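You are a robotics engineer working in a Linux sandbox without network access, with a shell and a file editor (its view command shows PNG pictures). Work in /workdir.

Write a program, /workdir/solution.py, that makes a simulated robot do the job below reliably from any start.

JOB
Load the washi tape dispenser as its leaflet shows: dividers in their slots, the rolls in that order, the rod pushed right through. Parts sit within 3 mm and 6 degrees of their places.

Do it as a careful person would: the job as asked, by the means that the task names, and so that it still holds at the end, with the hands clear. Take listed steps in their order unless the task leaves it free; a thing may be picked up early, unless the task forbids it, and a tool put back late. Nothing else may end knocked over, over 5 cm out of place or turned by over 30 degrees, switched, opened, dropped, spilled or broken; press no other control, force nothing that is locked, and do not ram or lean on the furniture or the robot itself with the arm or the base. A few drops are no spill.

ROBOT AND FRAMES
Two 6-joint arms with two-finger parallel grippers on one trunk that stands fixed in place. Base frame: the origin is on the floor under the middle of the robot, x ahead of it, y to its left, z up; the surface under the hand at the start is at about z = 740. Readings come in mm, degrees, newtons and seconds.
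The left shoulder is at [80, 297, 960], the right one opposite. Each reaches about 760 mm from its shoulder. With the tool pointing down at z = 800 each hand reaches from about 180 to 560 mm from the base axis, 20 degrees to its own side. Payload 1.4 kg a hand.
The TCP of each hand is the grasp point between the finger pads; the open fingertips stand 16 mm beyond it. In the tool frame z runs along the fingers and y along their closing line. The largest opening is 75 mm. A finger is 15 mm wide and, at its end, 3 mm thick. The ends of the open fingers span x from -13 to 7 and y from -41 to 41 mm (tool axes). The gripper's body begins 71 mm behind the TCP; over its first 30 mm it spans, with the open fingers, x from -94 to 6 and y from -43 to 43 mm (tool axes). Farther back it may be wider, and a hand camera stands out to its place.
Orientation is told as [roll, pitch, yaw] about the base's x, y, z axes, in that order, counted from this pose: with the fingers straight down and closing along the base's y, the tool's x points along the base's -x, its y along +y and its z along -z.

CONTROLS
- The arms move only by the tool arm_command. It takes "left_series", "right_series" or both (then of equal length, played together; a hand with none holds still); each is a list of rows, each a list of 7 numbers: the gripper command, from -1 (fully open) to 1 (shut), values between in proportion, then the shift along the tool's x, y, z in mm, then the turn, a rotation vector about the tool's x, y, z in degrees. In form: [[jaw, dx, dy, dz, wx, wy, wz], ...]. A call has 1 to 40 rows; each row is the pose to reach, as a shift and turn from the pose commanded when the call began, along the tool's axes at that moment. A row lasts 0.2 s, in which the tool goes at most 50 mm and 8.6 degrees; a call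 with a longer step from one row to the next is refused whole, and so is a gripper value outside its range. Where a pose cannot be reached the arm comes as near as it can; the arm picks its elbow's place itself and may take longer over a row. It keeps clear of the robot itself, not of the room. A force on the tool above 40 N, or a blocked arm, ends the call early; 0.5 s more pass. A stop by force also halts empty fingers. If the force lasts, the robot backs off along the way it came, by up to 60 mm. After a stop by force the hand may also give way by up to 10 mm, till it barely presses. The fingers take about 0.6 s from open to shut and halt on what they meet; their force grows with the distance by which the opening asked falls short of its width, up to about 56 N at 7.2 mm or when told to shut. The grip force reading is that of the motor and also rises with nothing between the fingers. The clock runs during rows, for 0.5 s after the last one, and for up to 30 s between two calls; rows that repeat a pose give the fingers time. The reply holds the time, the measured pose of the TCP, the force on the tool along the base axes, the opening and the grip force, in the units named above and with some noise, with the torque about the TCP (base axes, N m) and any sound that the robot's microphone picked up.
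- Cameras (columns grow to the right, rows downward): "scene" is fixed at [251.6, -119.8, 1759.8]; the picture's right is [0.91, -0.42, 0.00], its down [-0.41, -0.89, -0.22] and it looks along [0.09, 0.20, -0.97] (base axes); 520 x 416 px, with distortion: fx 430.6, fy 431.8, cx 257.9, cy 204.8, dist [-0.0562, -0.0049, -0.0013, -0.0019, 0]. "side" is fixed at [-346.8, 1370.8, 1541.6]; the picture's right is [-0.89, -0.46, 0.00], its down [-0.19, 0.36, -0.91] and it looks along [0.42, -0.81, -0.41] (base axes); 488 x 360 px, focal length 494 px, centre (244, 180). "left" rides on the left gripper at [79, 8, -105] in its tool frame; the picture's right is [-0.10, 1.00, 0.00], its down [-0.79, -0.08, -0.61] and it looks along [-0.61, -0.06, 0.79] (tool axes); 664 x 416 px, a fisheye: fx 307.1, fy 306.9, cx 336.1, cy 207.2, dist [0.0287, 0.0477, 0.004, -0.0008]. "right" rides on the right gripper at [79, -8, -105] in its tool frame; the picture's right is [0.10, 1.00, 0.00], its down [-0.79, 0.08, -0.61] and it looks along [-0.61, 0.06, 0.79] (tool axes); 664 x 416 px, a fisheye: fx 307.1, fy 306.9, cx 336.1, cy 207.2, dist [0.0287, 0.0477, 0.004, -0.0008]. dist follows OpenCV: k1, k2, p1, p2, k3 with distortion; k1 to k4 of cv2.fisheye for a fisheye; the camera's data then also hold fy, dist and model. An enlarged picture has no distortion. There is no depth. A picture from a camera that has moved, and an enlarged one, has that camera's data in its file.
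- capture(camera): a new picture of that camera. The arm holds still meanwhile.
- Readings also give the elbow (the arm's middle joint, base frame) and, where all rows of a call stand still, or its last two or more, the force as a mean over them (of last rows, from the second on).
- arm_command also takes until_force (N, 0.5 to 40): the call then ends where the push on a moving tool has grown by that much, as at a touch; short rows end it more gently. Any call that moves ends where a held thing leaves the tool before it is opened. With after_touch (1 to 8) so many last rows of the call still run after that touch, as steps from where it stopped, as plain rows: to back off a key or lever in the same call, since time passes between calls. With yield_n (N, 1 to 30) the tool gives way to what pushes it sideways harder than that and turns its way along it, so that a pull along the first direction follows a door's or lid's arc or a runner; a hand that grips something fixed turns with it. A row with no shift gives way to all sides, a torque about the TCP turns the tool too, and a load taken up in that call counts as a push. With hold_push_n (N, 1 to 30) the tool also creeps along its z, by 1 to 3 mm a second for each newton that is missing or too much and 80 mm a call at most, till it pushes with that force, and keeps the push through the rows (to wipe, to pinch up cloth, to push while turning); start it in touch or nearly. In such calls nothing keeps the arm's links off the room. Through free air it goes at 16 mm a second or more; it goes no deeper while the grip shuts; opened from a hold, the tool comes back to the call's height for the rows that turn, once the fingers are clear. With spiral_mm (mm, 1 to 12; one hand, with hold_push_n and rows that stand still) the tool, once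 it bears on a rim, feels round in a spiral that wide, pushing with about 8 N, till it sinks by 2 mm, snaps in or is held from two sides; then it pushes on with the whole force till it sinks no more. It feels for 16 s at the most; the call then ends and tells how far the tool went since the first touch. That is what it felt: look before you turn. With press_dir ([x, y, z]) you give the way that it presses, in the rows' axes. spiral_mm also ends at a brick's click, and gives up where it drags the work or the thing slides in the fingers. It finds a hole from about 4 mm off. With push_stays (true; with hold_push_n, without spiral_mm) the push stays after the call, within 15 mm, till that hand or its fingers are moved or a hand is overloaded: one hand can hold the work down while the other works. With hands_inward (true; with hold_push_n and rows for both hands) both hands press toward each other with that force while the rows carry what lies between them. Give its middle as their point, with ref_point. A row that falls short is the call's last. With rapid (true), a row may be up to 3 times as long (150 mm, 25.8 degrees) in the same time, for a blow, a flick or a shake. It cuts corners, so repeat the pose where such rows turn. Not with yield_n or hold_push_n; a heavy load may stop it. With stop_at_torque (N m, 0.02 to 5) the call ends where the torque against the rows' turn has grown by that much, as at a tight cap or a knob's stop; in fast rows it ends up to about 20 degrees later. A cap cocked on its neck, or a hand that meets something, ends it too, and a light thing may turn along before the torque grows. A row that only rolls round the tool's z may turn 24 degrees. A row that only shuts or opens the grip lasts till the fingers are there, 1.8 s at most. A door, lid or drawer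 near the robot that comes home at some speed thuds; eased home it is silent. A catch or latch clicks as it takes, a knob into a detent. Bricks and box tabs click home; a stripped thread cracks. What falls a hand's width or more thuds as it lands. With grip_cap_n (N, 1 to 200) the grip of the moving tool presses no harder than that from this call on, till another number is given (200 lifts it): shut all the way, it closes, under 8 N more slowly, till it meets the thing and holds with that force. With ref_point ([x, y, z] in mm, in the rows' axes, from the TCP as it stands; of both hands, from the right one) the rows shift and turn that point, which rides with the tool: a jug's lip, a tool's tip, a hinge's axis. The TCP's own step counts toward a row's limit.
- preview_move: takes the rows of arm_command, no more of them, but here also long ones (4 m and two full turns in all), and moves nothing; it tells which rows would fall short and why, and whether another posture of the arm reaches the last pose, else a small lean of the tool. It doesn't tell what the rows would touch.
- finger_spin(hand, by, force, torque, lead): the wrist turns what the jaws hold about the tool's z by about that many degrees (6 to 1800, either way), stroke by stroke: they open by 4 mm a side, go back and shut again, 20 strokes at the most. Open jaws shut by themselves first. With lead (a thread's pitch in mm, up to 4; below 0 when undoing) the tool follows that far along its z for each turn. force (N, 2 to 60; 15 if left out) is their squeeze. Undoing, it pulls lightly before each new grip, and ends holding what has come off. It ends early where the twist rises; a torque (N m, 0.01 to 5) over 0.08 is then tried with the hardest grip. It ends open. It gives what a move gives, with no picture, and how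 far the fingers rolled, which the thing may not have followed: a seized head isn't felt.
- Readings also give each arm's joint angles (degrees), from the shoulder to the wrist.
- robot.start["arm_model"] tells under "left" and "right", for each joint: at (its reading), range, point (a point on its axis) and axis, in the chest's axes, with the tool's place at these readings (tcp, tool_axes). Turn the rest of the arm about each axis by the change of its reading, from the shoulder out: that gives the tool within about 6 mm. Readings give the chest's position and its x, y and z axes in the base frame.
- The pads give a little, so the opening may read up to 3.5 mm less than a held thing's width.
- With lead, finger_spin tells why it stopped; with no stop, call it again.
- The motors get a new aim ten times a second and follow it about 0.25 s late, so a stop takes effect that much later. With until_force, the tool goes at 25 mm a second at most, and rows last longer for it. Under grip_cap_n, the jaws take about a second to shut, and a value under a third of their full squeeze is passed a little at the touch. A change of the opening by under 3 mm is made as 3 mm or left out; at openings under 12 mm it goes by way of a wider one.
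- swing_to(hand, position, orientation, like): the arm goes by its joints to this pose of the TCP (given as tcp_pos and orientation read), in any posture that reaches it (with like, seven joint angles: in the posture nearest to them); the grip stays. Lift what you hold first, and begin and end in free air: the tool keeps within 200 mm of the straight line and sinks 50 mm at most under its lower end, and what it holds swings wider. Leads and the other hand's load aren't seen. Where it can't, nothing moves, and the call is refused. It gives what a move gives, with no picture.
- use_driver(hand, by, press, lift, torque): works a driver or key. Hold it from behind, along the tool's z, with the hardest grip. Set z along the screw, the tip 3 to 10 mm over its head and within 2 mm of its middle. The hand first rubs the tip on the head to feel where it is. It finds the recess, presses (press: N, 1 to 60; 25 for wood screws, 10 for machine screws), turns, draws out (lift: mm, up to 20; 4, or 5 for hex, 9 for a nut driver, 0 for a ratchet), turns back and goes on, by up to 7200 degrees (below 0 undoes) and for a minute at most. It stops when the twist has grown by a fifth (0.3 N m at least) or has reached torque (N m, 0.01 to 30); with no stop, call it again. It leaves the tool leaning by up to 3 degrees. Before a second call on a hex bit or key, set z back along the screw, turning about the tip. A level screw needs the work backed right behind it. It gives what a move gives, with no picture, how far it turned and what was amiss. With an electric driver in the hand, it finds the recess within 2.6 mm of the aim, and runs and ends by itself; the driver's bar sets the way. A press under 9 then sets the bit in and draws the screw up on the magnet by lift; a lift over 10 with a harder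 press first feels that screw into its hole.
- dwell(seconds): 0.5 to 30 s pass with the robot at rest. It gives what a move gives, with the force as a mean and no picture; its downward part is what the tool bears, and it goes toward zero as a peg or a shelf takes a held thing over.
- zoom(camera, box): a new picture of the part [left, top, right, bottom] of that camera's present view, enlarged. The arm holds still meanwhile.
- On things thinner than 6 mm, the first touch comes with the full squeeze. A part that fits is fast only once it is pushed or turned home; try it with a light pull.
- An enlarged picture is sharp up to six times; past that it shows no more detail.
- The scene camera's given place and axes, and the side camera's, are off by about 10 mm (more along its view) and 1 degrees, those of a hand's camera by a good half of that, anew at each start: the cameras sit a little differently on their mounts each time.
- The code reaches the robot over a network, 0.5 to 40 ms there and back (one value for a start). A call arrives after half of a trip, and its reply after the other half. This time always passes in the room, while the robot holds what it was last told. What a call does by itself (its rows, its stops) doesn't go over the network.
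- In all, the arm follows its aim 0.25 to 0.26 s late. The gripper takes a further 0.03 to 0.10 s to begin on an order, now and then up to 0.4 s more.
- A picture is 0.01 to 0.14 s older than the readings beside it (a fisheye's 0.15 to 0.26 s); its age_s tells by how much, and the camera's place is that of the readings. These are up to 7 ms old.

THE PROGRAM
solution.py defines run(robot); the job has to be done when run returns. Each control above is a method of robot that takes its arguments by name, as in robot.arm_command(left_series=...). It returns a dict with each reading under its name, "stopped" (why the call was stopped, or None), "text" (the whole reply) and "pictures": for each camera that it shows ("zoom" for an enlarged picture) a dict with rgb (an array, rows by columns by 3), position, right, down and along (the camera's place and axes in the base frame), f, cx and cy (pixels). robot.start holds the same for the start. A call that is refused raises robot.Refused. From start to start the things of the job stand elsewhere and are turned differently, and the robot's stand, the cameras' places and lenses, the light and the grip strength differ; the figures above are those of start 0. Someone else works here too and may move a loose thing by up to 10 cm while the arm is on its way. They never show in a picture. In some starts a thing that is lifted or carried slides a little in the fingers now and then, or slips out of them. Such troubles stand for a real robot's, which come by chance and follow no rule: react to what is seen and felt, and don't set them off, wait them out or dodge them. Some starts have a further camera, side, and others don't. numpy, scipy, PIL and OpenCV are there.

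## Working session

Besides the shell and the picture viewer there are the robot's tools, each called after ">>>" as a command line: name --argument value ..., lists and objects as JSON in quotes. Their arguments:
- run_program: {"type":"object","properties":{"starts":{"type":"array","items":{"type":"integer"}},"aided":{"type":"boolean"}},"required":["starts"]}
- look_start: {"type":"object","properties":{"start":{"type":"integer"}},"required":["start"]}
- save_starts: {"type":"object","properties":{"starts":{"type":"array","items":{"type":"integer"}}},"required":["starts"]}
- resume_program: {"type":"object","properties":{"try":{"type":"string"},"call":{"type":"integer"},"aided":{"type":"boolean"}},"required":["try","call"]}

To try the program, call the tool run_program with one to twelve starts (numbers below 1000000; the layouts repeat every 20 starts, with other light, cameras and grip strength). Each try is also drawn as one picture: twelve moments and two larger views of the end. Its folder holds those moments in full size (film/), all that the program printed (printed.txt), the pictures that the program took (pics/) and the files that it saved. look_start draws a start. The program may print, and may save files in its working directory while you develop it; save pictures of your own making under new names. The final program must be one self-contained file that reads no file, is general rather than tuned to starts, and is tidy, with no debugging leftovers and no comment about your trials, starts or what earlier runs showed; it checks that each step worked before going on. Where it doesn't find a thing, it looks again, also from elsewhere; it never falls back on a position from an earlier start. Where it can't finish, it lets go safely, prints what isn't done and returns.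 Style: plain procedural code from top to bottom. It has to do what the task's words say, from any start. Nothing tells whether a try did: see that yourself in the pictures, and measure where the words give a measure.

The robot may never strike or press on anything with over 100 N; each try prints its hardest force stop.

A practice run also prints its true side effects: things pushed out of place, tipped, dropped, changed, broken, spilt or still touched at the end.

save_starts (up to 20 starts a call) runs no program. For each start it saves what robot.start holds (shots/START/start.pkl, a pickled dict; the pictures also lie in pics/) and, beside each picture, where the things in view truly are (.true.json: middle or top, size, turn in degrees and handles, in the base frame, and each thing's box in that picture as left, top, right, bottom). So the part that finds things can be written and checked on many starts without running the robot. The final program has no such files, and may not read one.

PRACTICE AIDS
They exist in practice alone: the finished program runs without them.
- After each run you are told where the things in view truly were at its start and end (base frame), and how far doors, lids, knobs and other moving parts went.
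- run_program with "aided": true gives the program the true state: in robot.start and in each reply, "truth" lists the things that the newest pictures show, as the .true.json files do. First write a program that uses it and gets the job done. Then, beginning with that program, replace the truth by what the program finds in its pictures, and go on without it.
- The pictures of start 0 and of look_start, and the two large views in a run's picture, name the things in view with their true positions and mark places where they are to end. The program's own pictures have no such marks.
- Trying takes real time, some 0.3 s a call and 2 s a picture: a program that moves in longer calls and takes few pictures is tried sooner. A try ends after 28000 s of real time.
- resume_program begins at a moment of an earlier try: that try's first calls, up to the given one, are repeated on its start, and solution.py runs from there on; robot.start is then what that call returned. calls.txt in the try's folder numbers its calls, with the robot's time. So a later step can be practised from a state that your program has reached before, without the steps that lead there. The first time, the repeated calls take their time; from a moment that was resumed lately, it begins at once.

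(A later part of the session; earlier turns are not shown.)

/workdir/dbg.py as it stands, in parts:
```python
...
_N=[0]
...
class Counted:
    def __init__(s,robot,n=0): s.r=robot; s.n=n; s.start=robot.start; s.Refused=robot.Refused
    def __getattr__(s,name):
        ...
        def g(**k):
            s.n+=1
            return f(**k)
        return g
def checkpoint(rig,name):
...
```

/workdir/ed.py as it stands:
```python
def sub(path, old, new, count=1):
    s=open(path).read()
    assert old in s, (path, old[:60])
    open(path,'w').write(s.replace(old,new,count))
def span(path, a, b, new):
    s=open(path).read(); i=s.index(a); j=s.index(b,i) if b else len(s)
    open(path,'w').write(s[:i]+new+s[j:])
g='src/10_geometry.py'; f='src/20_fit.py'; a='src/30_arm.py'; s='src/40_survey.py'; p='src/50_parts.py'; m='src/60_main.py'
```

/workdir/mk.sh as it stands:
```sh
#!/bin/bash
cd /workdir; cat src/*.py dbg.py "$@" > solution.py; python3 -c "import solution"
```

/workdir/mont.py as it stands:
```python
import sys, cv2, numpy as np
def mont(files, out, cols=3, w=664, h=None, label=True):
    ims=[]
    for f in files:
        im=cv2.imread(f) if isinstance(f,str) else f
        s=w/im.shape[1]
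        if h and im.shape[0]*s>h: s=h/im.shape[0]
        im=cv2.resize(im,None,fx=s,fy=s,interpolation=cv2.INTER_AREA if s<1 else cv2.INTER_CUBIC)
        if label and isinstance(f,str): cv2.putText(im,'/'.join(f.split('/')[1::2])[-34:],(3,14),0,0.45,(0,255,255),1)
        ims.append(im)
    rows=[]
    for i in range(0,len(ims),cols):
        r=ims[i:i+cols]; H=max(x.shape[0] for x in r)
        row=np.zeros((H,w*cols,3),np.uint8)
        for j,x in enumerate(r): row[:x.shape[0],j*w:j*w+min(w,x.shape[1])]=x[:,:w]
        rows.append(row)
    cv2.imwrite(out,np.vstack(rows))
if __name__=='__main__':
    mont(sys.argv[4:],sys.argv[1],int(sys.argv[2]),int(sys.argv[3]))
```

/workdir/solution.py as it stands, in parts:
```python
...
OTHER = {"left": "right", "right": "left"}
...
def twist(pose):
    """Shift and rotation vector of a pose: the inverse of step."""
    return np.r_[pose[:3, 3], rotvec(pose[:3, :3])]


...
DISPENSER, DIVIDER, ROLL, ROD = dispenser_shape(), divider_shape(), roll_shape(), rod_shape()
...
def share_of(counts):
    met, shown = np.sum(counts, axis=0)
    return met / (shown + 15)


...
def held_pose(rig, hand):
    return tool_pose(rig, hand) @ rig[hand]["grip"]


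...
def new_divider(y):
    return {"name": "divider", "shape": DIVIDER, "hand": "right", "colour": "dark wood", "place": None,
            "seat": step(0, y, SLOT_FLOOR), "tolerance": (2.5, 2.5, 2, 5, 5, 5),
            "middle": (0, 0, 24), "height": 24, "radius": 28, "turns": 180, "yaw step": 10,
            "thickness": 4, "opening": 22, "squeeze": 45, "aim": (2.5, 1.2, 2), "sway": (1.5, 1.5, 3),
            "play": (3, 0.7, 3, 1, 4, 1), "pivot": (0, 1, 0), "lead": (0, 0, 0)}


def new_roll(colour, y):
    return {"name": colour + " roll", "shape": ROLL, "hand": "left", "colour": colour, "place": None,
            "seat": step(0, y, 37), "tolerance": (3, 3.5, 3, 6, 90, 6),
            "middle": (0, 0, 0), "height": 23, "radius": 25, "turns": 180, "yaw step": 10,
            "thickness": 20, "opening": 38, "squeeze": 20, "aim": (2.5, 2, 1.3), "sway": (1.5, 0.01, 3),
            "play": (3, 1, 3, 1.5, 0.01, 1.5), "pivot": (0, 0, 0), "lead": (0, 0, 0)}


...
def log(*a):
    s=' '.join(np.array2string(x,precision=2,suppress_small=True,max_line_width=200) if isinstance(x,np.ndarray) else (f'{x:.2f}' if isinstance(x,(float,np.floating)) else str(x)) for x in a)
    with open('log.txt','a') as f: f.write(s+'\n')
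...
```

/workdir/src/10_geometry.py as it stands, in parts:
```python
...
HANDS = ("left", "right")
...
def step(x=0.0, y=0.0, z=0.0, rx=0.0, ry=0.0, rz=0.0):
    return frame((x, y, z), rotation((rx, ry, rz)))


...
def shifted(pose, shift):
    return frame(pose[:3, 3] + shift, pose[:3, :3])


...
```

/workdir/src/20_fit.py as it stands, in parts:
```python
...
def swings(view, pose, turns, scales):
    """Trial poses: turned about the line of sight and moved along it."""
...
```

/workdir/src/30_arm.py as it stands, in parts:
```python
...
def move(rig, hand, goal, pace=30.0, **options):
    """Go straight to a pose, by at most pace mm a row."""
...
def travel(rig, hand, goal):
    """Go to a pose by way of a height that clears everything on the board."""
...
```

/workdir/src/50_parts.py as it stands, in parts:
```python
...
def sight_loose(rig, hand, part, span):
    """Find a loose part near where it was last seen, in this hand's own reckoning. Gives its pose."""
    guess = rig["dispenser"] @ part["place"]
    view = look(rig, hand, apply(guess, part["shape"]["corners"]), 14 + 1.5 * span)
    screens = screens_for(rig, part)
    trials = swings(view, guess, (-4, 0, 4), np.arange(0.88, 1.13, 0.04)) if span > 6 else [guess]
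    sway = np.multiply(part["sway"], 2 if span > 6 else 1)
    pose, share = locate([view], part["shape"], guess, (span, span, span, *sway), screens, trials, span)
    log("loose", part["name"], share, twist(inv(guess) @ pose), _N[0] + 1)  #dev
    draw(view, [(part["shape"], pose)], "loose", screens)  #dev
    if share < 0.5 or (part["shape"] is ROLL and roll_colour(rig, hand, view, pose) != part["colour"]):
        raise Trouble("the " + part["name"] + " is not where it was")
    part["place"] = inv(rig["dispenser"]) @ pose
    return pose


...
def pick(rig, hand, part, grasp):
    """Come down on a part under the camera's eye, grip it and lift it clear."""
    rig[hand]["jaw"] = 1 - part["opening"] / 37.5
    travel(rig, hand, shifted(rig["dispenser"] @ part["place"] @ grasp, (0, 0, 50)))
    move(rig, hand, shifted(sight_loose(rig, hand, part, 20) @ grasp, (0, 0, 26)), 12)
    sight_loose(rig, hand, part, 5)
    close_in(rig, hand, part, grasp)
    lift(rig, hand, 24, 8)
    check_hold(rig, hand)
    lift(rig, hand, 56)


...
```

View /tmp/m.png

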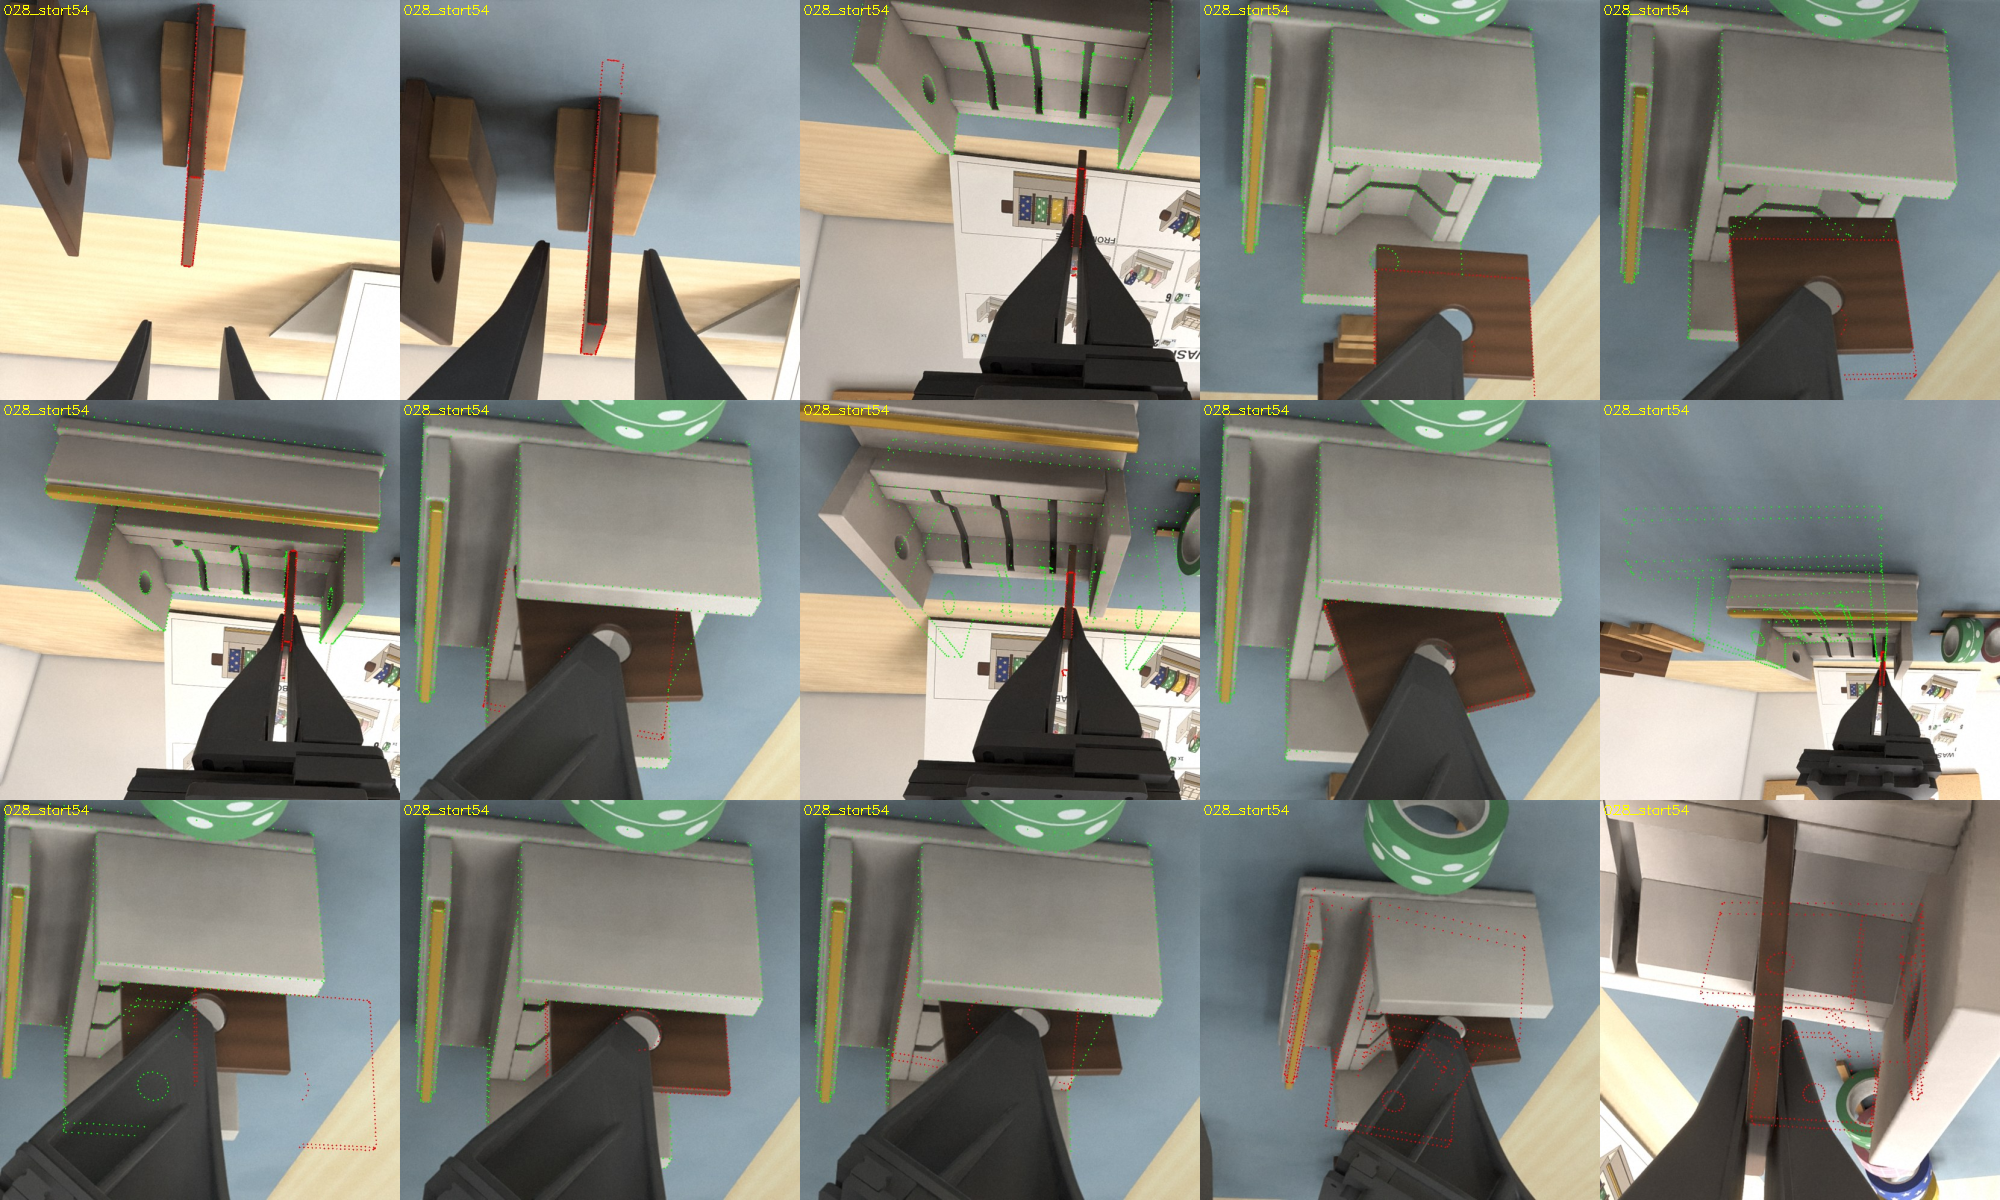

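```bash
cd /workdir && cat >> dbg.py <<'E'
RECORD=False
def _recorded(fn):
    def g(rig,*a,**k):
        if not RECORD or getattr(rig['robot'],'fake',0): return fn(rig,*a,**k)
        def snap(x):
            d={k:v for k,v in rig.items() if k!='robot'}; d['readings']={k:v for k,v in d['readings'].items() if k not in('pictures','text')}
            for h in HANDS: d[h]=dict(d[h],lens=dict(d[h]['lens'],rgb=np.zeros((*d[h]['lens']['rgb'].shape[:2],0),np.uint8)))
            return _pickle.dumps((d,x))
        before=snap((a,k)); rig['robot'].pics=[]; n=_N[0]+1
        try: return fn(rig,*a,**k)
        finally:
            pics=[dict(p,rgb=cv2.imencode('.jpg',p['rgb'],[1,97,cv2.IMWRITE_JPEG_SAMPLING_FACTOR,cv2.IMWRITE_JPEG_SAMPLING_FACTOR_444])[1]) for p in rig['robot'].pics]
            _pickle.dump((before,snap((a,k)),pics),open(f'r{n:03d}_{fn.__name__}.pkl','wb'))
    return g
sight_held=_recorded(sight_held); sight_loose=_recorded(sight_loose)
E
python3 - <<'E'
from ed import *
sub('dbg.py','''            s.n+=1
            return f(**k)''','''            s.n+=1
            r=f(**k)
            if name=='zoom': s.pics=s.pics[-3:]+[r['pictures']['zoom']]
            return r''')
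sub('dbg.py','s.r=robot; s.n=n;','s.r=robot; s.n=n; s.pics=[]; s.fake=0;')
# approach along the fingers
sub(p,'''    travel(rig, hand, shifted(rig["dispenser"] @ part["place"] @ grasp, (0, 0, 50)))
    move(rig, hand, shifted(sight_loose(rig, hand, part, 20) @ grasp, (0, 0, 26)), 12)
''','''    travel(rig, hand, rig["dispenser"] @ part["place"] @ grasp @ step(z=-65))
    move(rig, hand, sight_loose(rig, hand, part, 20) @ grasp @ step(z=-32), 12)
''')
sub(p,'''    trials = swings(view, guess, (-4, 0, 4), np.arange(0.88, 1.13, 0.04)) if span > 6 else [guess]
''','''    trials = swings(view, guess, (-4, 0, 4) if span > 6 else [0], 1 + np.linspace(-span, span, 7) / 140)
''')
E
echo "RECORD=True" > x_rec.py; ./mk.sh x_rec.py; df -h /workdir | tail -1; du -sh runs; nproc
```

```text
/dev/vda        252G  7.8G   74G  10% /
6.1G	runs
2
```

>>> run_program --starts '[54,63,64,65]'

```text
start 54: the program ran to its end; ended at 530 s after 513 calls; force stops 0; side effects: none; picture: runs/029_start54/film.png
truly, at the start (base frame, mm): wooden divider middle [484.0, -154.0, 772.0], turned -90.0 degrees; wooden divider middle [484.0, -194.0, 772.0], turned -90.0 degrees; wooden divider middle [484.0, -234.0, 772.0], turned -90.0 degrees; pink washi roll middle [454.0, 242.0, 771.0], turned 0.0 degrees; yellow washi roll middle [454.0, 346.0, 771.0], turned 0.0 degrees; green washi roll middle [454.0, 190.0, 771.0], turned 0.0 degrees; blue washi roll middle [454.0, 294.0, 771.0], turned 0.0 degrees; knobbed rod middle [349.0, -191.0, 766.0], turned 1.0 degrees
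truly, at the end (base frame, mm): wooden divider middle [471.0, 88.0, 780.0], turned -92.0 degrees; wooden divider middle [470.0, 60.0, 780.0], turned -92.0 degrees; wooden divider middle [469.0, 30.0, 780.0], turned -92.0 degrees; pink washi roll middle [471.0, 103.0, 785.0], turned -2.0 degrees; yellow washi roll middle [470.0, 73.0, 785.0], turned 178.0 degrees; green washi roll middle [469.0, 44.0, 785.0], turned 178.0 degrees; blue washi roll middle [468.0, 17.0, 785.0], turned -2.0 degrees; knobbed rod middle [469.0, 47.0, 785.0], turned -17.0 degrees
Done: the dispenser holds its dividers, the rolls pink, yellow, green, blue and the rod.

start 63: the program ran to its end; ended at 536 s after 511 calls; force stops 0; side effects: none; picture: runs/029_start63/film.png
truly, at the start (base frame, mm): wooden divider middle [384.0, -304.0, 772.0], turned -90.0 degrees; wooden divider middle [384.0, -344.0, 772.0], turned -90.0 degrees; wooden divider middle [384.0, -384.0, 772.0], turned -90.0 degrees; pink washi roll middle [354.0, 92.0, 771.0], turned 0.0 degrees; yellow washi roll middle [354.0, 196.0, 771.0], turned 0.0 degrees; green washi roll middle [354.0, 40.0, 771.0], turned 0.0 degrees; blue washi roll middle [354.0, 144.0, 771.0], turned 0.0 degrees; knobbed rod middle [249.0, -341.0, 766.0], turned 1.0 degrees; tape dispenser middle [350.0, -84.0, 776.0], turned -90.0 degrees; tape project board middle [334.0, -104.0, 753.0], turned -90.0 degrees; dispenser leaflet middle [662.0, -58.0, 873.0], turned -99.0 degrees
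truly, at the end (base frame, mm): wooden divider middle [368.0, -90.0, 780.0], turned -93.0 degrees; wooden divider middle [370.0, -61.0, 780.0], turned -93.0 degrees; wooden divider middle [367.0, -119.0, 780.0], turned -93.0 degrees; pink washi roll middle [369.0, -45.0, 785.0], turned -3.0 degrees; yellow washi roll middle [368.0, -75.0, 785.0], turned 177.0 degrees; green washi roll middle [367.0, -105.0, 785.0], turned -2.0 degrees; blue washi roll middle [367.0, -133.0, 785.0], turned 177.0 degrees; knobbed rod middle [367.0, -102.0, 785.0], turned -3.0 degrees; tape dispenser middle [354.0, -89.0, 776.0], turned -93.0 degrees; tape project board middle [335.0, -105.0, 753.0], turned -90.0 degrees; dispenser leaflet middle [662.0, -58.0, 873.0], turned -99.0 degrees
Done: the dispenser holds its dividers, the rolls pink, yellow, green, blue and the rod.

start 64: the program ran to its end; ended at 517 s after 503 calls; force stops 0; side effects: none; picture: runs/029_start64/film.png
truly, at the start (base frame, mm): wooden divider middle [384.0, -254.0, 772.0], turned -90.0 degrees; wooden divider middle [384.0, -294.0, 772.0], turned -90.0 degrees; wooden divider middle [384.0, -334.0, 772.0], turned -90.0 degrees; pink washi roll middle [354.0, 142.0, 771.0], turned 0.0 degrees; yellow washi roll middle [354.0, 246.0, 771.0], turned 0.0 degrees; green washi roll middle [354.0, 90.0, 771.0], turned 0.0 degrees; blue washi roll middle [354.0, 194.0, 771.0], turned 0.0 degrees; knobbed rod middle [249.0, -291.0, 766.0], turned 1.0 degrees; tape dispenser middle [350.0, -34.0, 776.0], turned -90.0 degrees; tape project board middle [334.0, -54.0, 753.0], turned -90.0 degrees; dispenser leaflet middle [621.0, -9.0, 873.0], turned -94.0 degrees
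truly, at the end (base frame, mm): wooden divider middle [369.0, -71.0, 780.0], turned -92.0 degrees; wooden divider middle [370.0, -14.0, 780.0], turned -92.0 degrees; wooden divider middle [370.0, -43.0, 780.0], turned -92.0 degrees; pink washi roll middle [370.0, 0.0, 785.0], turned -1.0 degrees; yellow washi roll middle [369.0, -27.0, 785.0], turned -1.0 degrees; green washi roll middle [369.0, -56.0, 785.0], turned 171.0 degrees; blue washi roll middle [368.0, -84.0, 785.0], turned -2.0 degrees; knobbed rod middle [369.0, -55.0, 785.0], turned -2.0 degrees; tape dispenser middle [355.0, -42.0, 776.0], turned -92.0 degrees; tape project board middle [335.0, -56.0, 753.0], turned -90.0 degrees; dispenser leaflet middle [621.0, -9.0, 873.0], turned -94.0 degrees
Done: the dispenser holds its dividers, the rolls pink, yellow, green, blue and the rod.

start 65: the program ran to its end; ended at 537 s after 508 calls; force stops 0; side effects: none; picture: runs/029_start65/film.png
truly, at the start (base frame, mm): wooden divider middle [384.0, -154.0, 772.0], turned -90.0 degrees; wooden divider middle [384.0, -194.0, 772.0], turned -90.0 degrees; wooden divider middle [384.0, -234.0, 772.0], turned -90.0 degrees; pink washi roll middle [354.0, 242.0, 771.0], turned 0.0 degrees; yellow washi roll middle [354.0, 346.0, 771.0], turned 0.0 degrees; green washi roll middle [354.0, 190.0, 771.0], turned 0.0 degrees; blue washi roll middle [354.0, 294.0, 771.0], turned 0.0 degrees; knobbed rod middle [249.0, -191.0, 766.0], turned 1.0 degrees; tape project board middle [334.0, 46.0, 753.0], turned -90.0 degrees; tape dispenser middle [350.0, 66.0, 776.0], turned -90.0 degrees; dispenser leaflet middle [646.0, 178.0, 873.0], turned -101.0 degrees
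truly, at the end (base frame, mm): wooden divider middle [370.0, 59.0, 780.0], turned -92.0 degrees; wooden divider middle [371.0, 87.0, 780.0], turned -92.0 degrees; wooden divider middle [369.0, 29.0, 780.0], turned -92.0 degrees; pink washi roll middle [372.0, 103.0, 785.0], turned 178.0 degrees; yellow washi roll middle [371.0, 72.0, 785.0], turned -2.0 degrees; green washi roll middle [369.0, 44.0, 785.0], turned 178.0 degrees; blue washi roll middle [368.0, 16.0, 785.0], turned 178.0 degrees; knobbed rod middle [369.0, 46.0, 785.0], turned 178.0 degrees; tape project board middle [335.0, 44.0, 753.0], turned -90.0 degrees; tape dispenser middle [356.0, 59.0, 776.0], turned -92.0 degrees; dispenser leaflet middle [646.0, 178.0, 873.0], turned -101.0 degrees
Done: the dispenser holds its dividers, the rolls pink, yellow, green, blue and the rod.
```

```bash
cd /workdir; ./lg 64 | grep -E "RESULT (green|rod)" | cut -c1-150; ./lg 54 | grep -E "RESULT rod" | cut -c1-150; for s in 54 63 64 65; do ./lg $s | grep -E "TROUBLE|NOTE (left|right|short)" | cut -c1-150; ./lg $s | awk '/^closed/{c=1} /^held/&&c{match($0,/dG \[[^\]]*\]/); printf "%s; ", substr($0,RSTART+3,RLENGTH-3); c=0} END{print ""}'; done; d=runs/029_start64; python3 mont.py /tmp/m.png 2 700 $(ls $d/o*seated.jpg | tail -2); ls $d/r*.pkl | wc -l
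```

```text
RESULT green roll 0.75 [0.13 -0.38 0.28 -0.75 -0. -1.15] 301.30
RESULT green roll 0.79 [0.13 0.32 0.03 0.17 -0. -0.09] 354.70
RESULT rod 66.43 [1.26 -123.47 35.97 0.49 -0. 0.35] 450.80
RESULT rod 125.19 [1.79 -64.71 33.91 0.93 -0. 0.74] 498.30
RESULT green roll 0.79 [0.11 0.49 0.51 0.09 0. 0.13] 506.80
RESULT rod 64.71 [1.88 -125.19 36.39 -1.8 0. -0.51] 458.70
RESULT rod 124.42 [4.64 -65.48 29.34 -0.9 0. 0.01] 509.00
[0.7 -0.1 0.2 0.3 -0. 0.2]; [2.8 -0.1 -0.3 -0.1 -1.3 0.5]; [-1.5 -0.1 0.3 0.2 0.6 0.]; [-0.9 0. 0.9 -0.3 -0. 0.1]; [0.2 -0. 0.5 -0.4 -0. 0.4]; [-1.2 0.2 0.6 0. -0. 0.1]; [-1.1 -0.1 -0.2 -0.1 -0. 0.1]; [0.1 -0.5 0.8 -0. -0. -0.4]; 
[6.2 -0. -2.9 -0.5 -1.9 0.1]; [2.6 -0. -1.9 -0.1 -0.6 -0.]; [0.4 -0. -2.3 -0.2 1.2 -0.]; [-1.1 0.3 0.4 0.6 0. 0.1]; [-0.4 -0.5 0.5 -2. -0. 0.6]; [-1.1 -0.2 1.1 -0.5 -0. 0.5]; [-0.6 -0.1 0.1 -0.5 -0. 0.1]; [-0.1 0. -0.2 0. -0. -0.5]; 
[-0.4 -0.1 0.7 -0.1 -0.8 -0.]; [1.3 -0.1 -4.3 -0. -3.3 -0.1]; [0.2 -0.1 0.4 -0.3 -1. 0.1]; [-1.1 0.2 0.1 -0. -0. -0.2]; [-0.2 -0.2 0.1 -1. -0. 0.1]; [-0. -0.5 1.6 -2.5 -0. 0.1]; [0.7 0.1 -2.2 -0.2 -0. -0.1]; [0.1 -0.5 0.2 -1.3 -0. 0.2]; 
[1.1 -0.2 1.2 -0.1 -4.6 -0.2]; [-0.5 -0.2 0.7 -0. -1.4 0.1]; [-1. -0.1 0.5 -0.5 -0.5 0.2]; [-1.2 0. 0.1 -0.6 -0. -0.1]; [1. -0.1 -5.7 -0.9 0. 0.1]; [0.1 -0.2 1.2 -0.8 -0. 0.1]; [1.3 -0.1 -2.9 -0.8 -0. 0.2]; [0.1 -0.7 1.3 0.3 -0. -0.4]; 
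94
```

View /tmp/m.png

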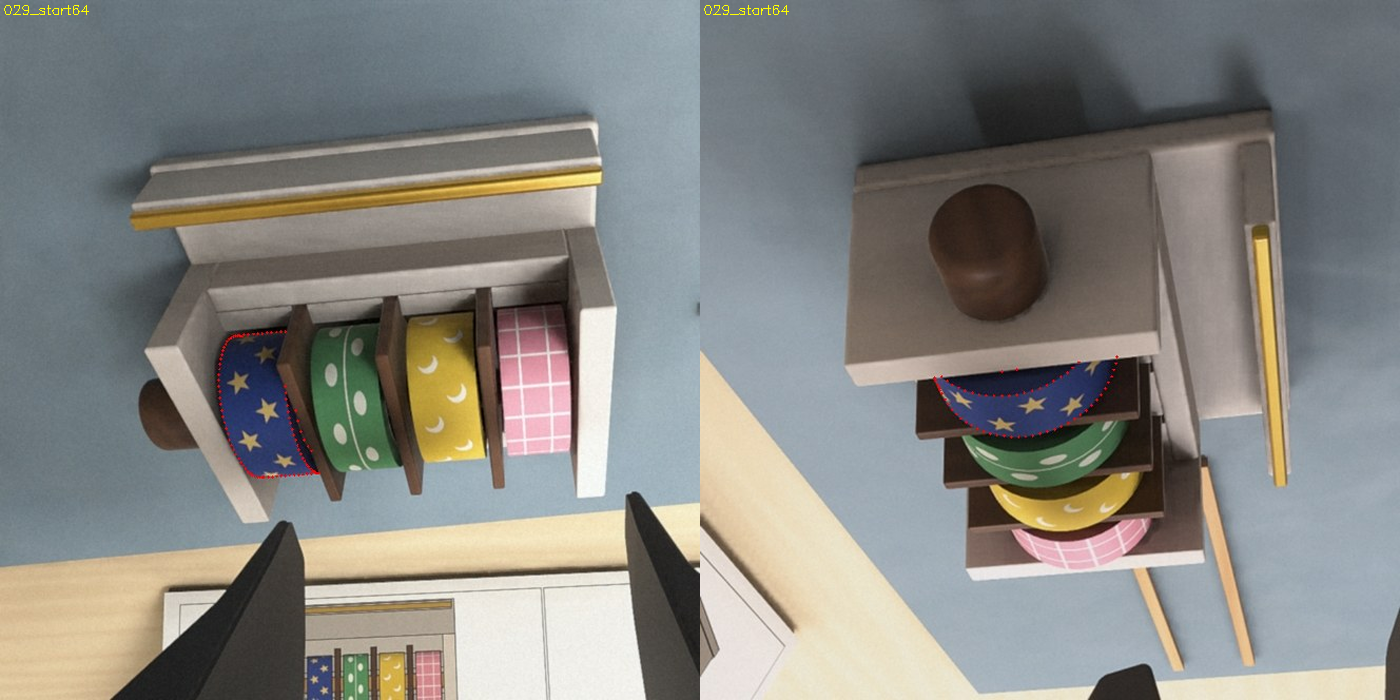

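```bash
cd /workdir && cat > replay.py <<'E'
import pickle,glob,sys,time,re,os
import numpy as np, cv2
import solution as S
from solution import *
S.RECORD=False
LOG=[]
S.log=lambda *a: LOG.append(a)
S.draw=lambda *a,**k: None
class Fake:
    fake=1
    class Refused(Exception): pass
    def __init__(s,pics): s.pics=pics
    def zoom(s,camera,box): return {'pictures':{'zoom':s.pics[camera]}}
SHAPES={'divider':'DIVIDER','roll':'ROLL','rod':'ROD'}
def fix(part):
    if part:
        k=part['name'].split()[-1]; new={'divider':lambda:new_divider(0),'roll':lambda:new_roll(part['colour'],0),'rod':new_rod}[k]()
        part.update({a:b for a,b in new.items() if a not in('place','seat','depth')})
def state(blob):
    rig,(a,k)=pickle.loads(blob)
    for p in rig['seated']+[rig[h]['held'] for h in HANDS]+[x for x in a if isinstance(x,dict)]: fix(p)
    return rig,a
def load(path):
    b,a,pics=pickle.load(open(path,'rb')); pics=[dict(p,rgb=cv2.imdecode(p['rgb'],1)) for p in pics]
    rig,args=state(b); hand=args[0]
    return b,a,({OTHER[hand]:pics[-2],hand:pics[-1]} if 'held' in path else {hand:pics[-1]})
E
cat > t16.py <<'E'
from replay import *
from multiprocessing import Pool
SHIFT,TURN,STRIDE=float(sys.argv[1]),float(sys.argv[2]),int(sys.argv[3])
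def one(path):
    cv2.setNumThreads(1)
    b,a,pics=load(path); rig,args=state(b); true,_=state(a); hand=args[0]; part=rig[hand]['held']
    rng=np.random.default_rng(int(re.findall(r'r(\d+)_s',path)[0]))
    want=inv(true['dispenser'])@held_pose(true,hand)
    if SHIFT:
        ang=rng.uniform(0,2*np.pi); k=0.4 if part['shape'] is ROD else 1
        if part.get('depth'): k=0.2
        rig[hand]['grip']=step(k*SHIFT*np.cos(ang),0,k*SHIFT*np.sin(ang))@step(z=8)@step(ry=k*rng.uniform(-TURN,TURN)*(part['shape'] is not ROLL))@step(z=-8)@true[hand]['grip']
    rig['robot']=Fake(pics); LOG.clear(); t=time.time()
    try: S.sight_held(rig,*args); err=twist(inv(want)@inv(rig['dispenser'])@held_pose(rig,hand)); out='ok'
    except Trouble as e: err=np.zeros(6); out='refused'
    if part['shape'] is not DIVIDER: err[4]=0
    if norm(err[:3])>2.5 or norm(err[3:])>3: out='WRONG'
    sh=[l for l in LOG if l[0]=='held']
    return path[9:21],part['name'].split()[-1],round(want[2,3]),round(part.get('depth') or 0),out,sh[0][3].round(2) if sh else None,err.round(1),round(time.time()-t,1)
if __name__=='__main__':
    paths=sorted(glob.glob('runs/029*/r*held.pkl'))[::STRIDE]
    res=Pool(2).map(one,paths)
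    import collections
    print(sorted(collections.Counter((r[1],r[4]) for r in res).items()), 'time',np.mean([r[-1] for r in res]))
    for r in [r for r in res if r[4]!='ok'][:int(sys.argv[4])]: print(*r)
    for name,test in (('div high',lambda r:r[1]=='divider' and r[2]>50),('div low',lambda r:r[1]=='divider' and r[2]<=50),('roll high',lambda r:r[1]=='roll' and r[2]>60),('roll low',lambda r:r[1]=='roll' and r[2]<=60),('rod out',lambda r:r[1]=='rod' and not r[3]),('rod in',lambda r:r[1]=='rod' and r[3])):
        x=[r[5] for r in res if test(r) and r[4]=='ok']
        if x: print(name,len(x),np.min(x,0),np.median(x,0).round(2))
E
export OMP_NUM_THREADS=1 OPENBLAS_NUM_THREADS=1; time python3 t16.py 0 0 1 10; time python3 t16.py 15 10 2 30
```

```text
[(('divider', 'ok'), 98), (('rod', 'ok'), 68), (('roll', 'ok'), 97)] time 0.6349809885931558
div high 26 [0.4  0.59 0.5 ] [0.69 0.74 0.63]
div low 72 [0.31 0.5  0.53] [0.68 0.69 0.58]
roll high 61 [0.24 0.47 0.54] [0.66 0.71 0.78]
roll low 36 [0.32 0.5  0.54] [0.66 0.69 0.62]
rod out 33 [0.25 0.69 0.53] [0.55 0.89 0.74]
rod in 35 [0.34 0.61 0.07] [0.48 0.84 0.71]
[(('divider', 'WRONG'), 40), (('divider', 'ok'), 9), (('rod', 'WRONG'), 9), (('rod', 'ok'), 26), (('roll', 'WRONG'), 24), (('roll', 'ok'), 24)] time 1.0310606060606058
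start54/r011 divider 75 0 WRONG [0.7  0.55 0.69] [ 0.5 -3.2 -1.6 -0.4  0.1 -0.1] 1.1
start54/r015 divider 31 0 WRONG [0.66 0.54 0.37] [ -6.4   4.4   4.6   0.1 -12.9   1.9] 1.1
start54/r023 divider 21 0 WRONG [0.7  0.72 0.08] [-6.1  0.1 16.   0.  -1.9 -0.1] 1.1
start54/r040 divider 75 0 WRONG [0.68 0.52 0.48] [-0.3  4.9  2.5 -0.3 -0.1  1.6] 1.1
start54/r044 divider 29 0 WRONG [0.66 0.5  0.61] [ 1.1 -3.7 -1.8  0.3  0.1 -0.2] 1.1
start54/r048 divider 26 0 WRONG [0.66 0.41 0.62] [ 0.5 -3.  -1.  -1.   0.3 -0.1] 1.1
start54/r052 divider 21 0 WRONG [0.65 0.54 0.32] [ 0.1 -0.  12.4 -0.2 -0.4  0.1] 1.1
start54/r065 divider 74 0 WRONG [0.62 0.45 0.73] [ 0.4 -3.6 -1.4  0.1  0.   0.1] 1.2
start54/r069 divider 31 0 WRONG [0.26 0.53 0.48] [ 0.3 -0.5 10.8  1.3  0.5 -0.8] 0.6
start54/r077 divider 8 0 WRONG [0.66 0.51 0.33] [-10.7  -0.2  12.3  -0.6   0.3   0.4] 1.0
start54/r088 roll 85 0 WRONG [0.69 0.37 0.65] [ 1.   4.3 -2.  -1.   0.  -1.2] 1.0
start54/r096 roll 85 0 WRONG [0.7  0.42 0.45] [-1.4 -6.   2.8 -1.2  0.  -2.2] 1.0
start54/r100 roll 53 0 WRONG [0.67 0.42 0.28] [-17.3   0.    4.3   0.1   0.   -0.2] 1.0
start54/r111 roll 96 0 WRONG [0.68 0.09 0.75] [ 0.5  2.3 -0.9  0.2  0.  -0.6] 1.1
start54/r115 roll 85 0 WRONG [0.66 0.49 0.15] [-1.6 -0.1 15.1 -0.1  0.   0.1] 1.0
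start54/r157 roll 52 0 WRONG [0.6  0.44 0.27] [ 4.7  3.  -8.2  0.5  0.   1. ] 1.1
start54/r180 rod 38 0 WRONG [0.38 0.68 0.71] [ 2.2  0.7 -1.5 -0.5  0.  -1. ] 0.7
start54/r184 rod 38 0 WRONG [0.6  0.65 0.81] [ 1.3 -3.6 -1.   0.9  0.   1.1] 0.7
start63/r013 divider 59 0 WRONG [0.75 0.42 0.36] [-0.1  4.8  2.8  0.6 -0.9  1.5] 1.2
start63/r017 divider 26 0 WRONG [0.72 0.51 0.39] [ -6.5  -0.    7.4   0.2 -15.6  -0.1] 1.2
start63/r021 divider 24 0 WRONG [0.71 0.48 0.43] [ -8.5   4.2   6.2   0.3 -15.1   1.7] 1.2
start63/r025 divider 21 0 WRONG [0.72 0.49 0.58] [ 1.4 -3.6 -1.7 -0.  -0.2  0.2] 1.2
start63/r041 divider 75 0 WRONG [0.72 0.68 0.49] [ 0.2  1.5  0.7  0.1 -1.2  2.8] 1.2
start63/r045 divider 29 0 WRONG [0.71 0.61 0.36] [-0.5  0.2  9.2 -0.2  0.6  0.3] 1.2
start63/r049 divider 24 0 WRONG [0.69 0.48 0.57] [ 1.2 -3.5 -1.7  0.5  0.   0.3] 1.1
start63/r053 divider 8 0 WRONG [0.68 0.49 0.3 ] [-31.7  -0.  -14.4  -0.2  -2.9   0.2] 1.1
start63/r069 divider 60 0 WRONG [0.69 0.62 0.36] [ 0.1  0.   8.7  0.9 -0.  -0.4] 1.1
start63/r077 divider 24 0 WRONG [0.7  0.62 0.21] [-12.2   0.1  13.2   0.1   0.2   1. ] 1.1
start63/r081 divider 21 0 WRONG [0.68 0.52 0.57] [ 1.5 -3.5 -1.7  0.7 -0.7  0.3] 1.1
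start63/r096 roll 72 0 WRONG [0.68 0.57 0.41] [-0.6 -5.2  2.2  0.3  0.   0.1] 1.0
div high 1 [0.72 0.25 0.71] [0.72 0.25 0.71]
div low 8 [0.63 0.26 0.48] [0.68 0.68 0.61]
roll high 17 [0.6  0.31 0.63] [0.65 0.72 0.78]
roll low 7 [0.65 0.6  0.47] [0.66 0.69 0.67]
rod out 7 [0.32 0.58 0.6 ] [0.57 0.67 0.75]
rod in 19 [0.32 0.5  0.07] [0.48 0.69 0.7 ]
real	1m28.527s
user	2m43.723s
sys	0m2.041s

real	1m12.170s
user	2m14.221s
sys	0m1.114s
```

```bash
cd /workdir && cat > t17.py <<'E'
from replay import *
import solution as S
low=[]
for d in sorted(glob.glob('runs/029*')):
    for line in open(d+'/log.txt'):
        m=re.match(r'held (?:\w+ roll|\w+) \S+ \[(.*?)\].* (\d+)$',line.strip())
        if m and float(m[1].split()[0])<.45: low.append((d,int(m[2]),line[:22]))
print(len(low))
orig=S.adjust
def spy(scene,state,spread,*a):
    r=orig(scene,state,spread,*a)
    if len(state)==12: print('    ',state[:6].round(1),'->',r[0].round(1),np.array([share_of([c]) for c in r[1]]).round(2),r[1][:,1])
    return r
S.adjust=spy
np.set_printoptions(linewidth=200,suppress=True)
for d,n,l in [x for x in low if 'rod' not in x[2]][:6]+[x for x in low if 'rod' in x[2]][:3]:
    path=f'{d}/r{n:03d}_sight_held.pkl'; print(path,l)
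    b,a,pics=load(path); rig,args=state(b); rig['robot']=Fake(pics); S.sight_held(rig,*args)
print([(d[-2:],n) for d,n,l in low])
E
python3 t17.py
```

```text
29
runs/029_start54/r040_sight_held.pkl held divider 0.64 [0.4
     [-0.  0. -0. -0. -0.  0.] -> [ 0.  -0.   0.  -0.  -0.  -0.   2.4 -0.1 -0.3 -0.  -1.1  0.5] [0.69 0.6  0.31] [490. 206. 243.]
     [ 0. -0.  0. -0. -0. -0.] -> [ 0.  -0.   0.  -0.  -0.  -0.   2.4 -0.1 -0.3 -0.  -1.1  0.5] [0.69 0.6  0.31] [490. 206. 243.]
     [-4.7  0.9  3.1 -0.5 -0.3 -0.7] -> [-4.2 -0.3  2.8 -0.1 -0.6  0.   2.8 -0.1 -0.3 -0.1 -1.4  0.5] [0.41 0.6  0.65] [470. 207. 243.]
runs/029_start54/r042_sight_held.pkl held divider 0.63 [0.4
     [-0.  0.  0. -0. -0. -0.] -> [-0.3 -0.3  0.1  0.1  0.2  0.2 -0.6  0.  -0.5  0.2  0.  -0. ] [0.4  0.64 0.56] [527. 209. 244.]
     [ 4.8  0.1 -2.7  0.3  0.4  0. ] -> [ 4.8  0.1 -2.7  0.3  0.5  0.  -0.   0.   0.1  0.  -0.4 -0. ] [0.69 0.62 0.27] [570. 207. 242.]
     [ 0.  0.  0.  0. -0. -0.] -> [-0.3 -0.3  0.1  0.1  0.2  0.2 -0.6  0.  -0.5  0.2  0.  -0. ] [0.4  0.64 0.56] [527. 209. 244.]
runs/029_start54/r044_sight_held.pkl held divider 0.60 [0.3
     [-0. -0. -0.  0. -0. -0.] -> [ 0.7 -0.9 -0.2  0.4  2.1 -0.3  3.4  0.   0.2  0.1 -1.9 -0.1] [0.31 0.64 0.54] [616. 203. 188.]
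     [ 3.8 -1.1 -2.1  0.3  0.5  0.1] -> [ 3.8 -1.2 -2.1  0.3  0.5  0.1 -0.8  0.   0.4  0.2  0.8 -0.1] [0.68 0.58 0.14] [631. 209. 194.]
     [-1.4  0.3  0.7 -0.1 -0.1 -0.2] -> [-1.5 -0.9  0.8  0.4  0.  -0.3 -0.5  0.  -0.3  0.2  0.2 -0.1] [0.3  0.57 0.53] [596. 209. 191.]
runs/029_start54/r046_sight_held.pkl held divider 0.60 [0.3
     [ 0.  0.  0.  0. -0. -0.] -> [ 0.6 -0.8 -0.1 -0.6 -0.6  0.5  0.7  0.  -0.2  0.   0.   0.1] [0.39 0.63 0.55] [639. 202. 186.]
     [ 3.2 -0.3 -1.9 -0.2 -1.7  0.4] -> [ 3.2 -0.1 -1.8 -0.1 -1.7  0.4  1.3  0.   0.  -0.1  1.4  0.1] [0.67 0.73 0.13] [647. 197. 186.]
     [ 0.  0. -0. -0.  0. -0.] -> [ 0.6 -0.8 -0.1 -0.6 -0.6  0.5  0.7  0.  -0.2  0.   0.   0.1] [0.39 0.63 0.55] [639. 202. 186.]
runs/029_start54/r048_sight_held.pkl held divider 0.60 [0.3
     [ 0.  0.  0.  0.  0. -0.] -> [ 0.3 -0.7 -0.9 -1.  -0.1  0.1  0.4 -0.1 -0.8 -0.   0.2 -0.1] [0.37 0.58 0.58] [620. 201. 186.]
     [ 2.9  0.7 -2.3  0.4 -1.1 -0.1] -> [ 2.9  0.7 -2.2  0.4 -1.  -0.1  0.5 -0.1  0.1 -0.2  1.5 -0. ] [0.67 0.61 0.22] [624. 196. 185.]
     [ 0. -0.  0. -0.  0.  0.] -> [ 0.3 -0.7 -0.9 -1.  -0.1  0.1  0.4 -0.1 -0.8 -0.   0.2 -0.1] [0.37 0.58 0.58] [620. 201. 186.]
runs/029_start63/r041_sight_held.pkl held divider 0.66 [0.4
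     [ 0.  0.  0. -0. -0. -0.] -> [ 0.1  0.3 -0.1  0.  -0.1  0.3 -0.4 -0.  -1.4 -0.   0.8  0. ] [0.72 0.71 0.14] [546. 212. 246.]
     [-0.2  0.2  0.  -0.   0.   0.3] -> [ 0.1  0.3 -0.   0.  -0.1  0.3 -0.4 -0.  -1.3 -0.   0.8  0. ] [0.72 0.71 0.14] [546. 213. 246.]
     [-3.5  1.5  3.5 -0.6 -0.2 -0.5] -> [-2.   0.2  1.   0.  -1.1  0.4  2.5 -0.  -1.9 -0.1 -0.5 -0. ] [0.41 0.7  0.64] [519. 207. 245.]
runs/029_start54/r196_sight_held.pkl held rod 0.57 [0.39 0.
     [ 0.  0. -0.  0. -0. -0.] -> [ 3.4 -1.8  0.6 -0.3 -0.8 -0.6  0.  -0.4 -0.  -1.5  0.  -0. ] [0.39 0.89 0.74] [ 78. 182. 136.]
     [ 8.5  3.4 -6.9  1.  -0.3  1.1] -> [ 0.2  1.4  0.2  0.5 -0.7  0.4  0.  -0.7  0.1 -2.2  0.  -0. ] [0.39 0.85 0.57] [ 79. 180. 142.]
     [-0.1 -1.   1.3 -0.1 -0.2 -0.2] -> [ 3.4 -1.8  0.6 -0.3 -0.8 -0.6  0.  -0.4 -0.  -1.5  0.  -0. ] [0.39 0.89 0.74] [ 78. 182. 136.]
runs/029_start54/r208_sight_held.pkl held rod 0.54 [0.44 0.
     [-0.  0.  0. -0. -0.  0.] -> [ 0.1 -0.6  1.3 -0.2 -0.2  0.  -0.  -0.9  0.8  0.7 -0.   0. ] [0.41 0.66 0.13] [86. 94. 52.]
     [ 2.5  0.4 -1.6  0.2  0.2  0.5] -> [ 1.1 -0.6  0.3  0.  -0.1 -0.1 -0.  -0.3  0.3  0.8 -0.   0. ] [0.43 0.66 0.13] [82. 96. 56.]
     [-0.2  0.7 -3.1  0.3  0.5  0.1] -> [ 1.4 -0.6  1.  -0.1 -0.8 -0.  -0.  -1.2  0.9  0.   0.   0. ] [0.4  0.67 0.13] [83. 96. 54.]
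     [ 1.1 -0.6  0.3  0.  -0.1 -0.1] -> [ 0.3 -0.6  1.1 -0.1 -0.1 -0.  -0.  -0.7  0.7  0.8  0.   0. ] [0.41 0.66 0.14] [82. 94. 53.]
     [-0.  0.  0. -0. -0.  0.] -> [ 0.2 -0.6  1.3 -0.2 -0.2  0.  -0.  -1.   0.8  0.7 -0.   0. ] [0.41 0.66 0.14] [86. 94. 52.]
     [ 2.5  0.4 -1.6  0.2  0.2  0.5] -> [ 1.2 -0.6  0.3 -0.  -0.1 -0.1 -0.  -0.3  0.3  0.8  0.   0. ] [0.43 0.66 0.13] [81. 96. 56.]
runs/029_start63/r180_sight_held.pkl held rod 0.62 [0.3  0.
     [-0. -0.  0.  0.  0. -0.] -> [ 1.4 -0.3  0.2  0.3 -0.2  0.6  0.2 -0.2  0.4  1.   0.  -0.4] [0.28 0.8  0.67] [ 57. 226. 151.]
     [20.  -1.  10.5 -0.3 -7.2 -0.3] -> [-0.3  4.1  4.   0.5 -1.4  1.5  0.  -0.1  0.1  0.3  0.  -0. ] [0.39 0.82 0.23] [ 52. 214. 142.]
     [-0.3 -1.2 -1.6  0.1  0.2 -0.2] -> [ 1.8 -0.5  0.3 -0.1 -0.9  0.5  0.1 -0.3  0.4  0.4  0.  -0.1] [0.3  0.8  0.67] [ 56. 226. 150.]
[('54', 40), ('54', 42), ('54', 44), ('54', 46), ('54', 48), ('54', 196), ('54', 208), ('63', 41), ('63', 180), ('63', 182), ('63', 184), ('63', 186), ('64', 145), ('64', 147), ('64', 199), ('64', 201), ('65', 145), ('65', 147), ('65', 149), ('65', 151), ('65', 153), ('65', 176), ('65', 180), ('65', 182), ('65', 192), ('65', 200), ('65', 202), ('65', 204), ('65', 206)]
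```

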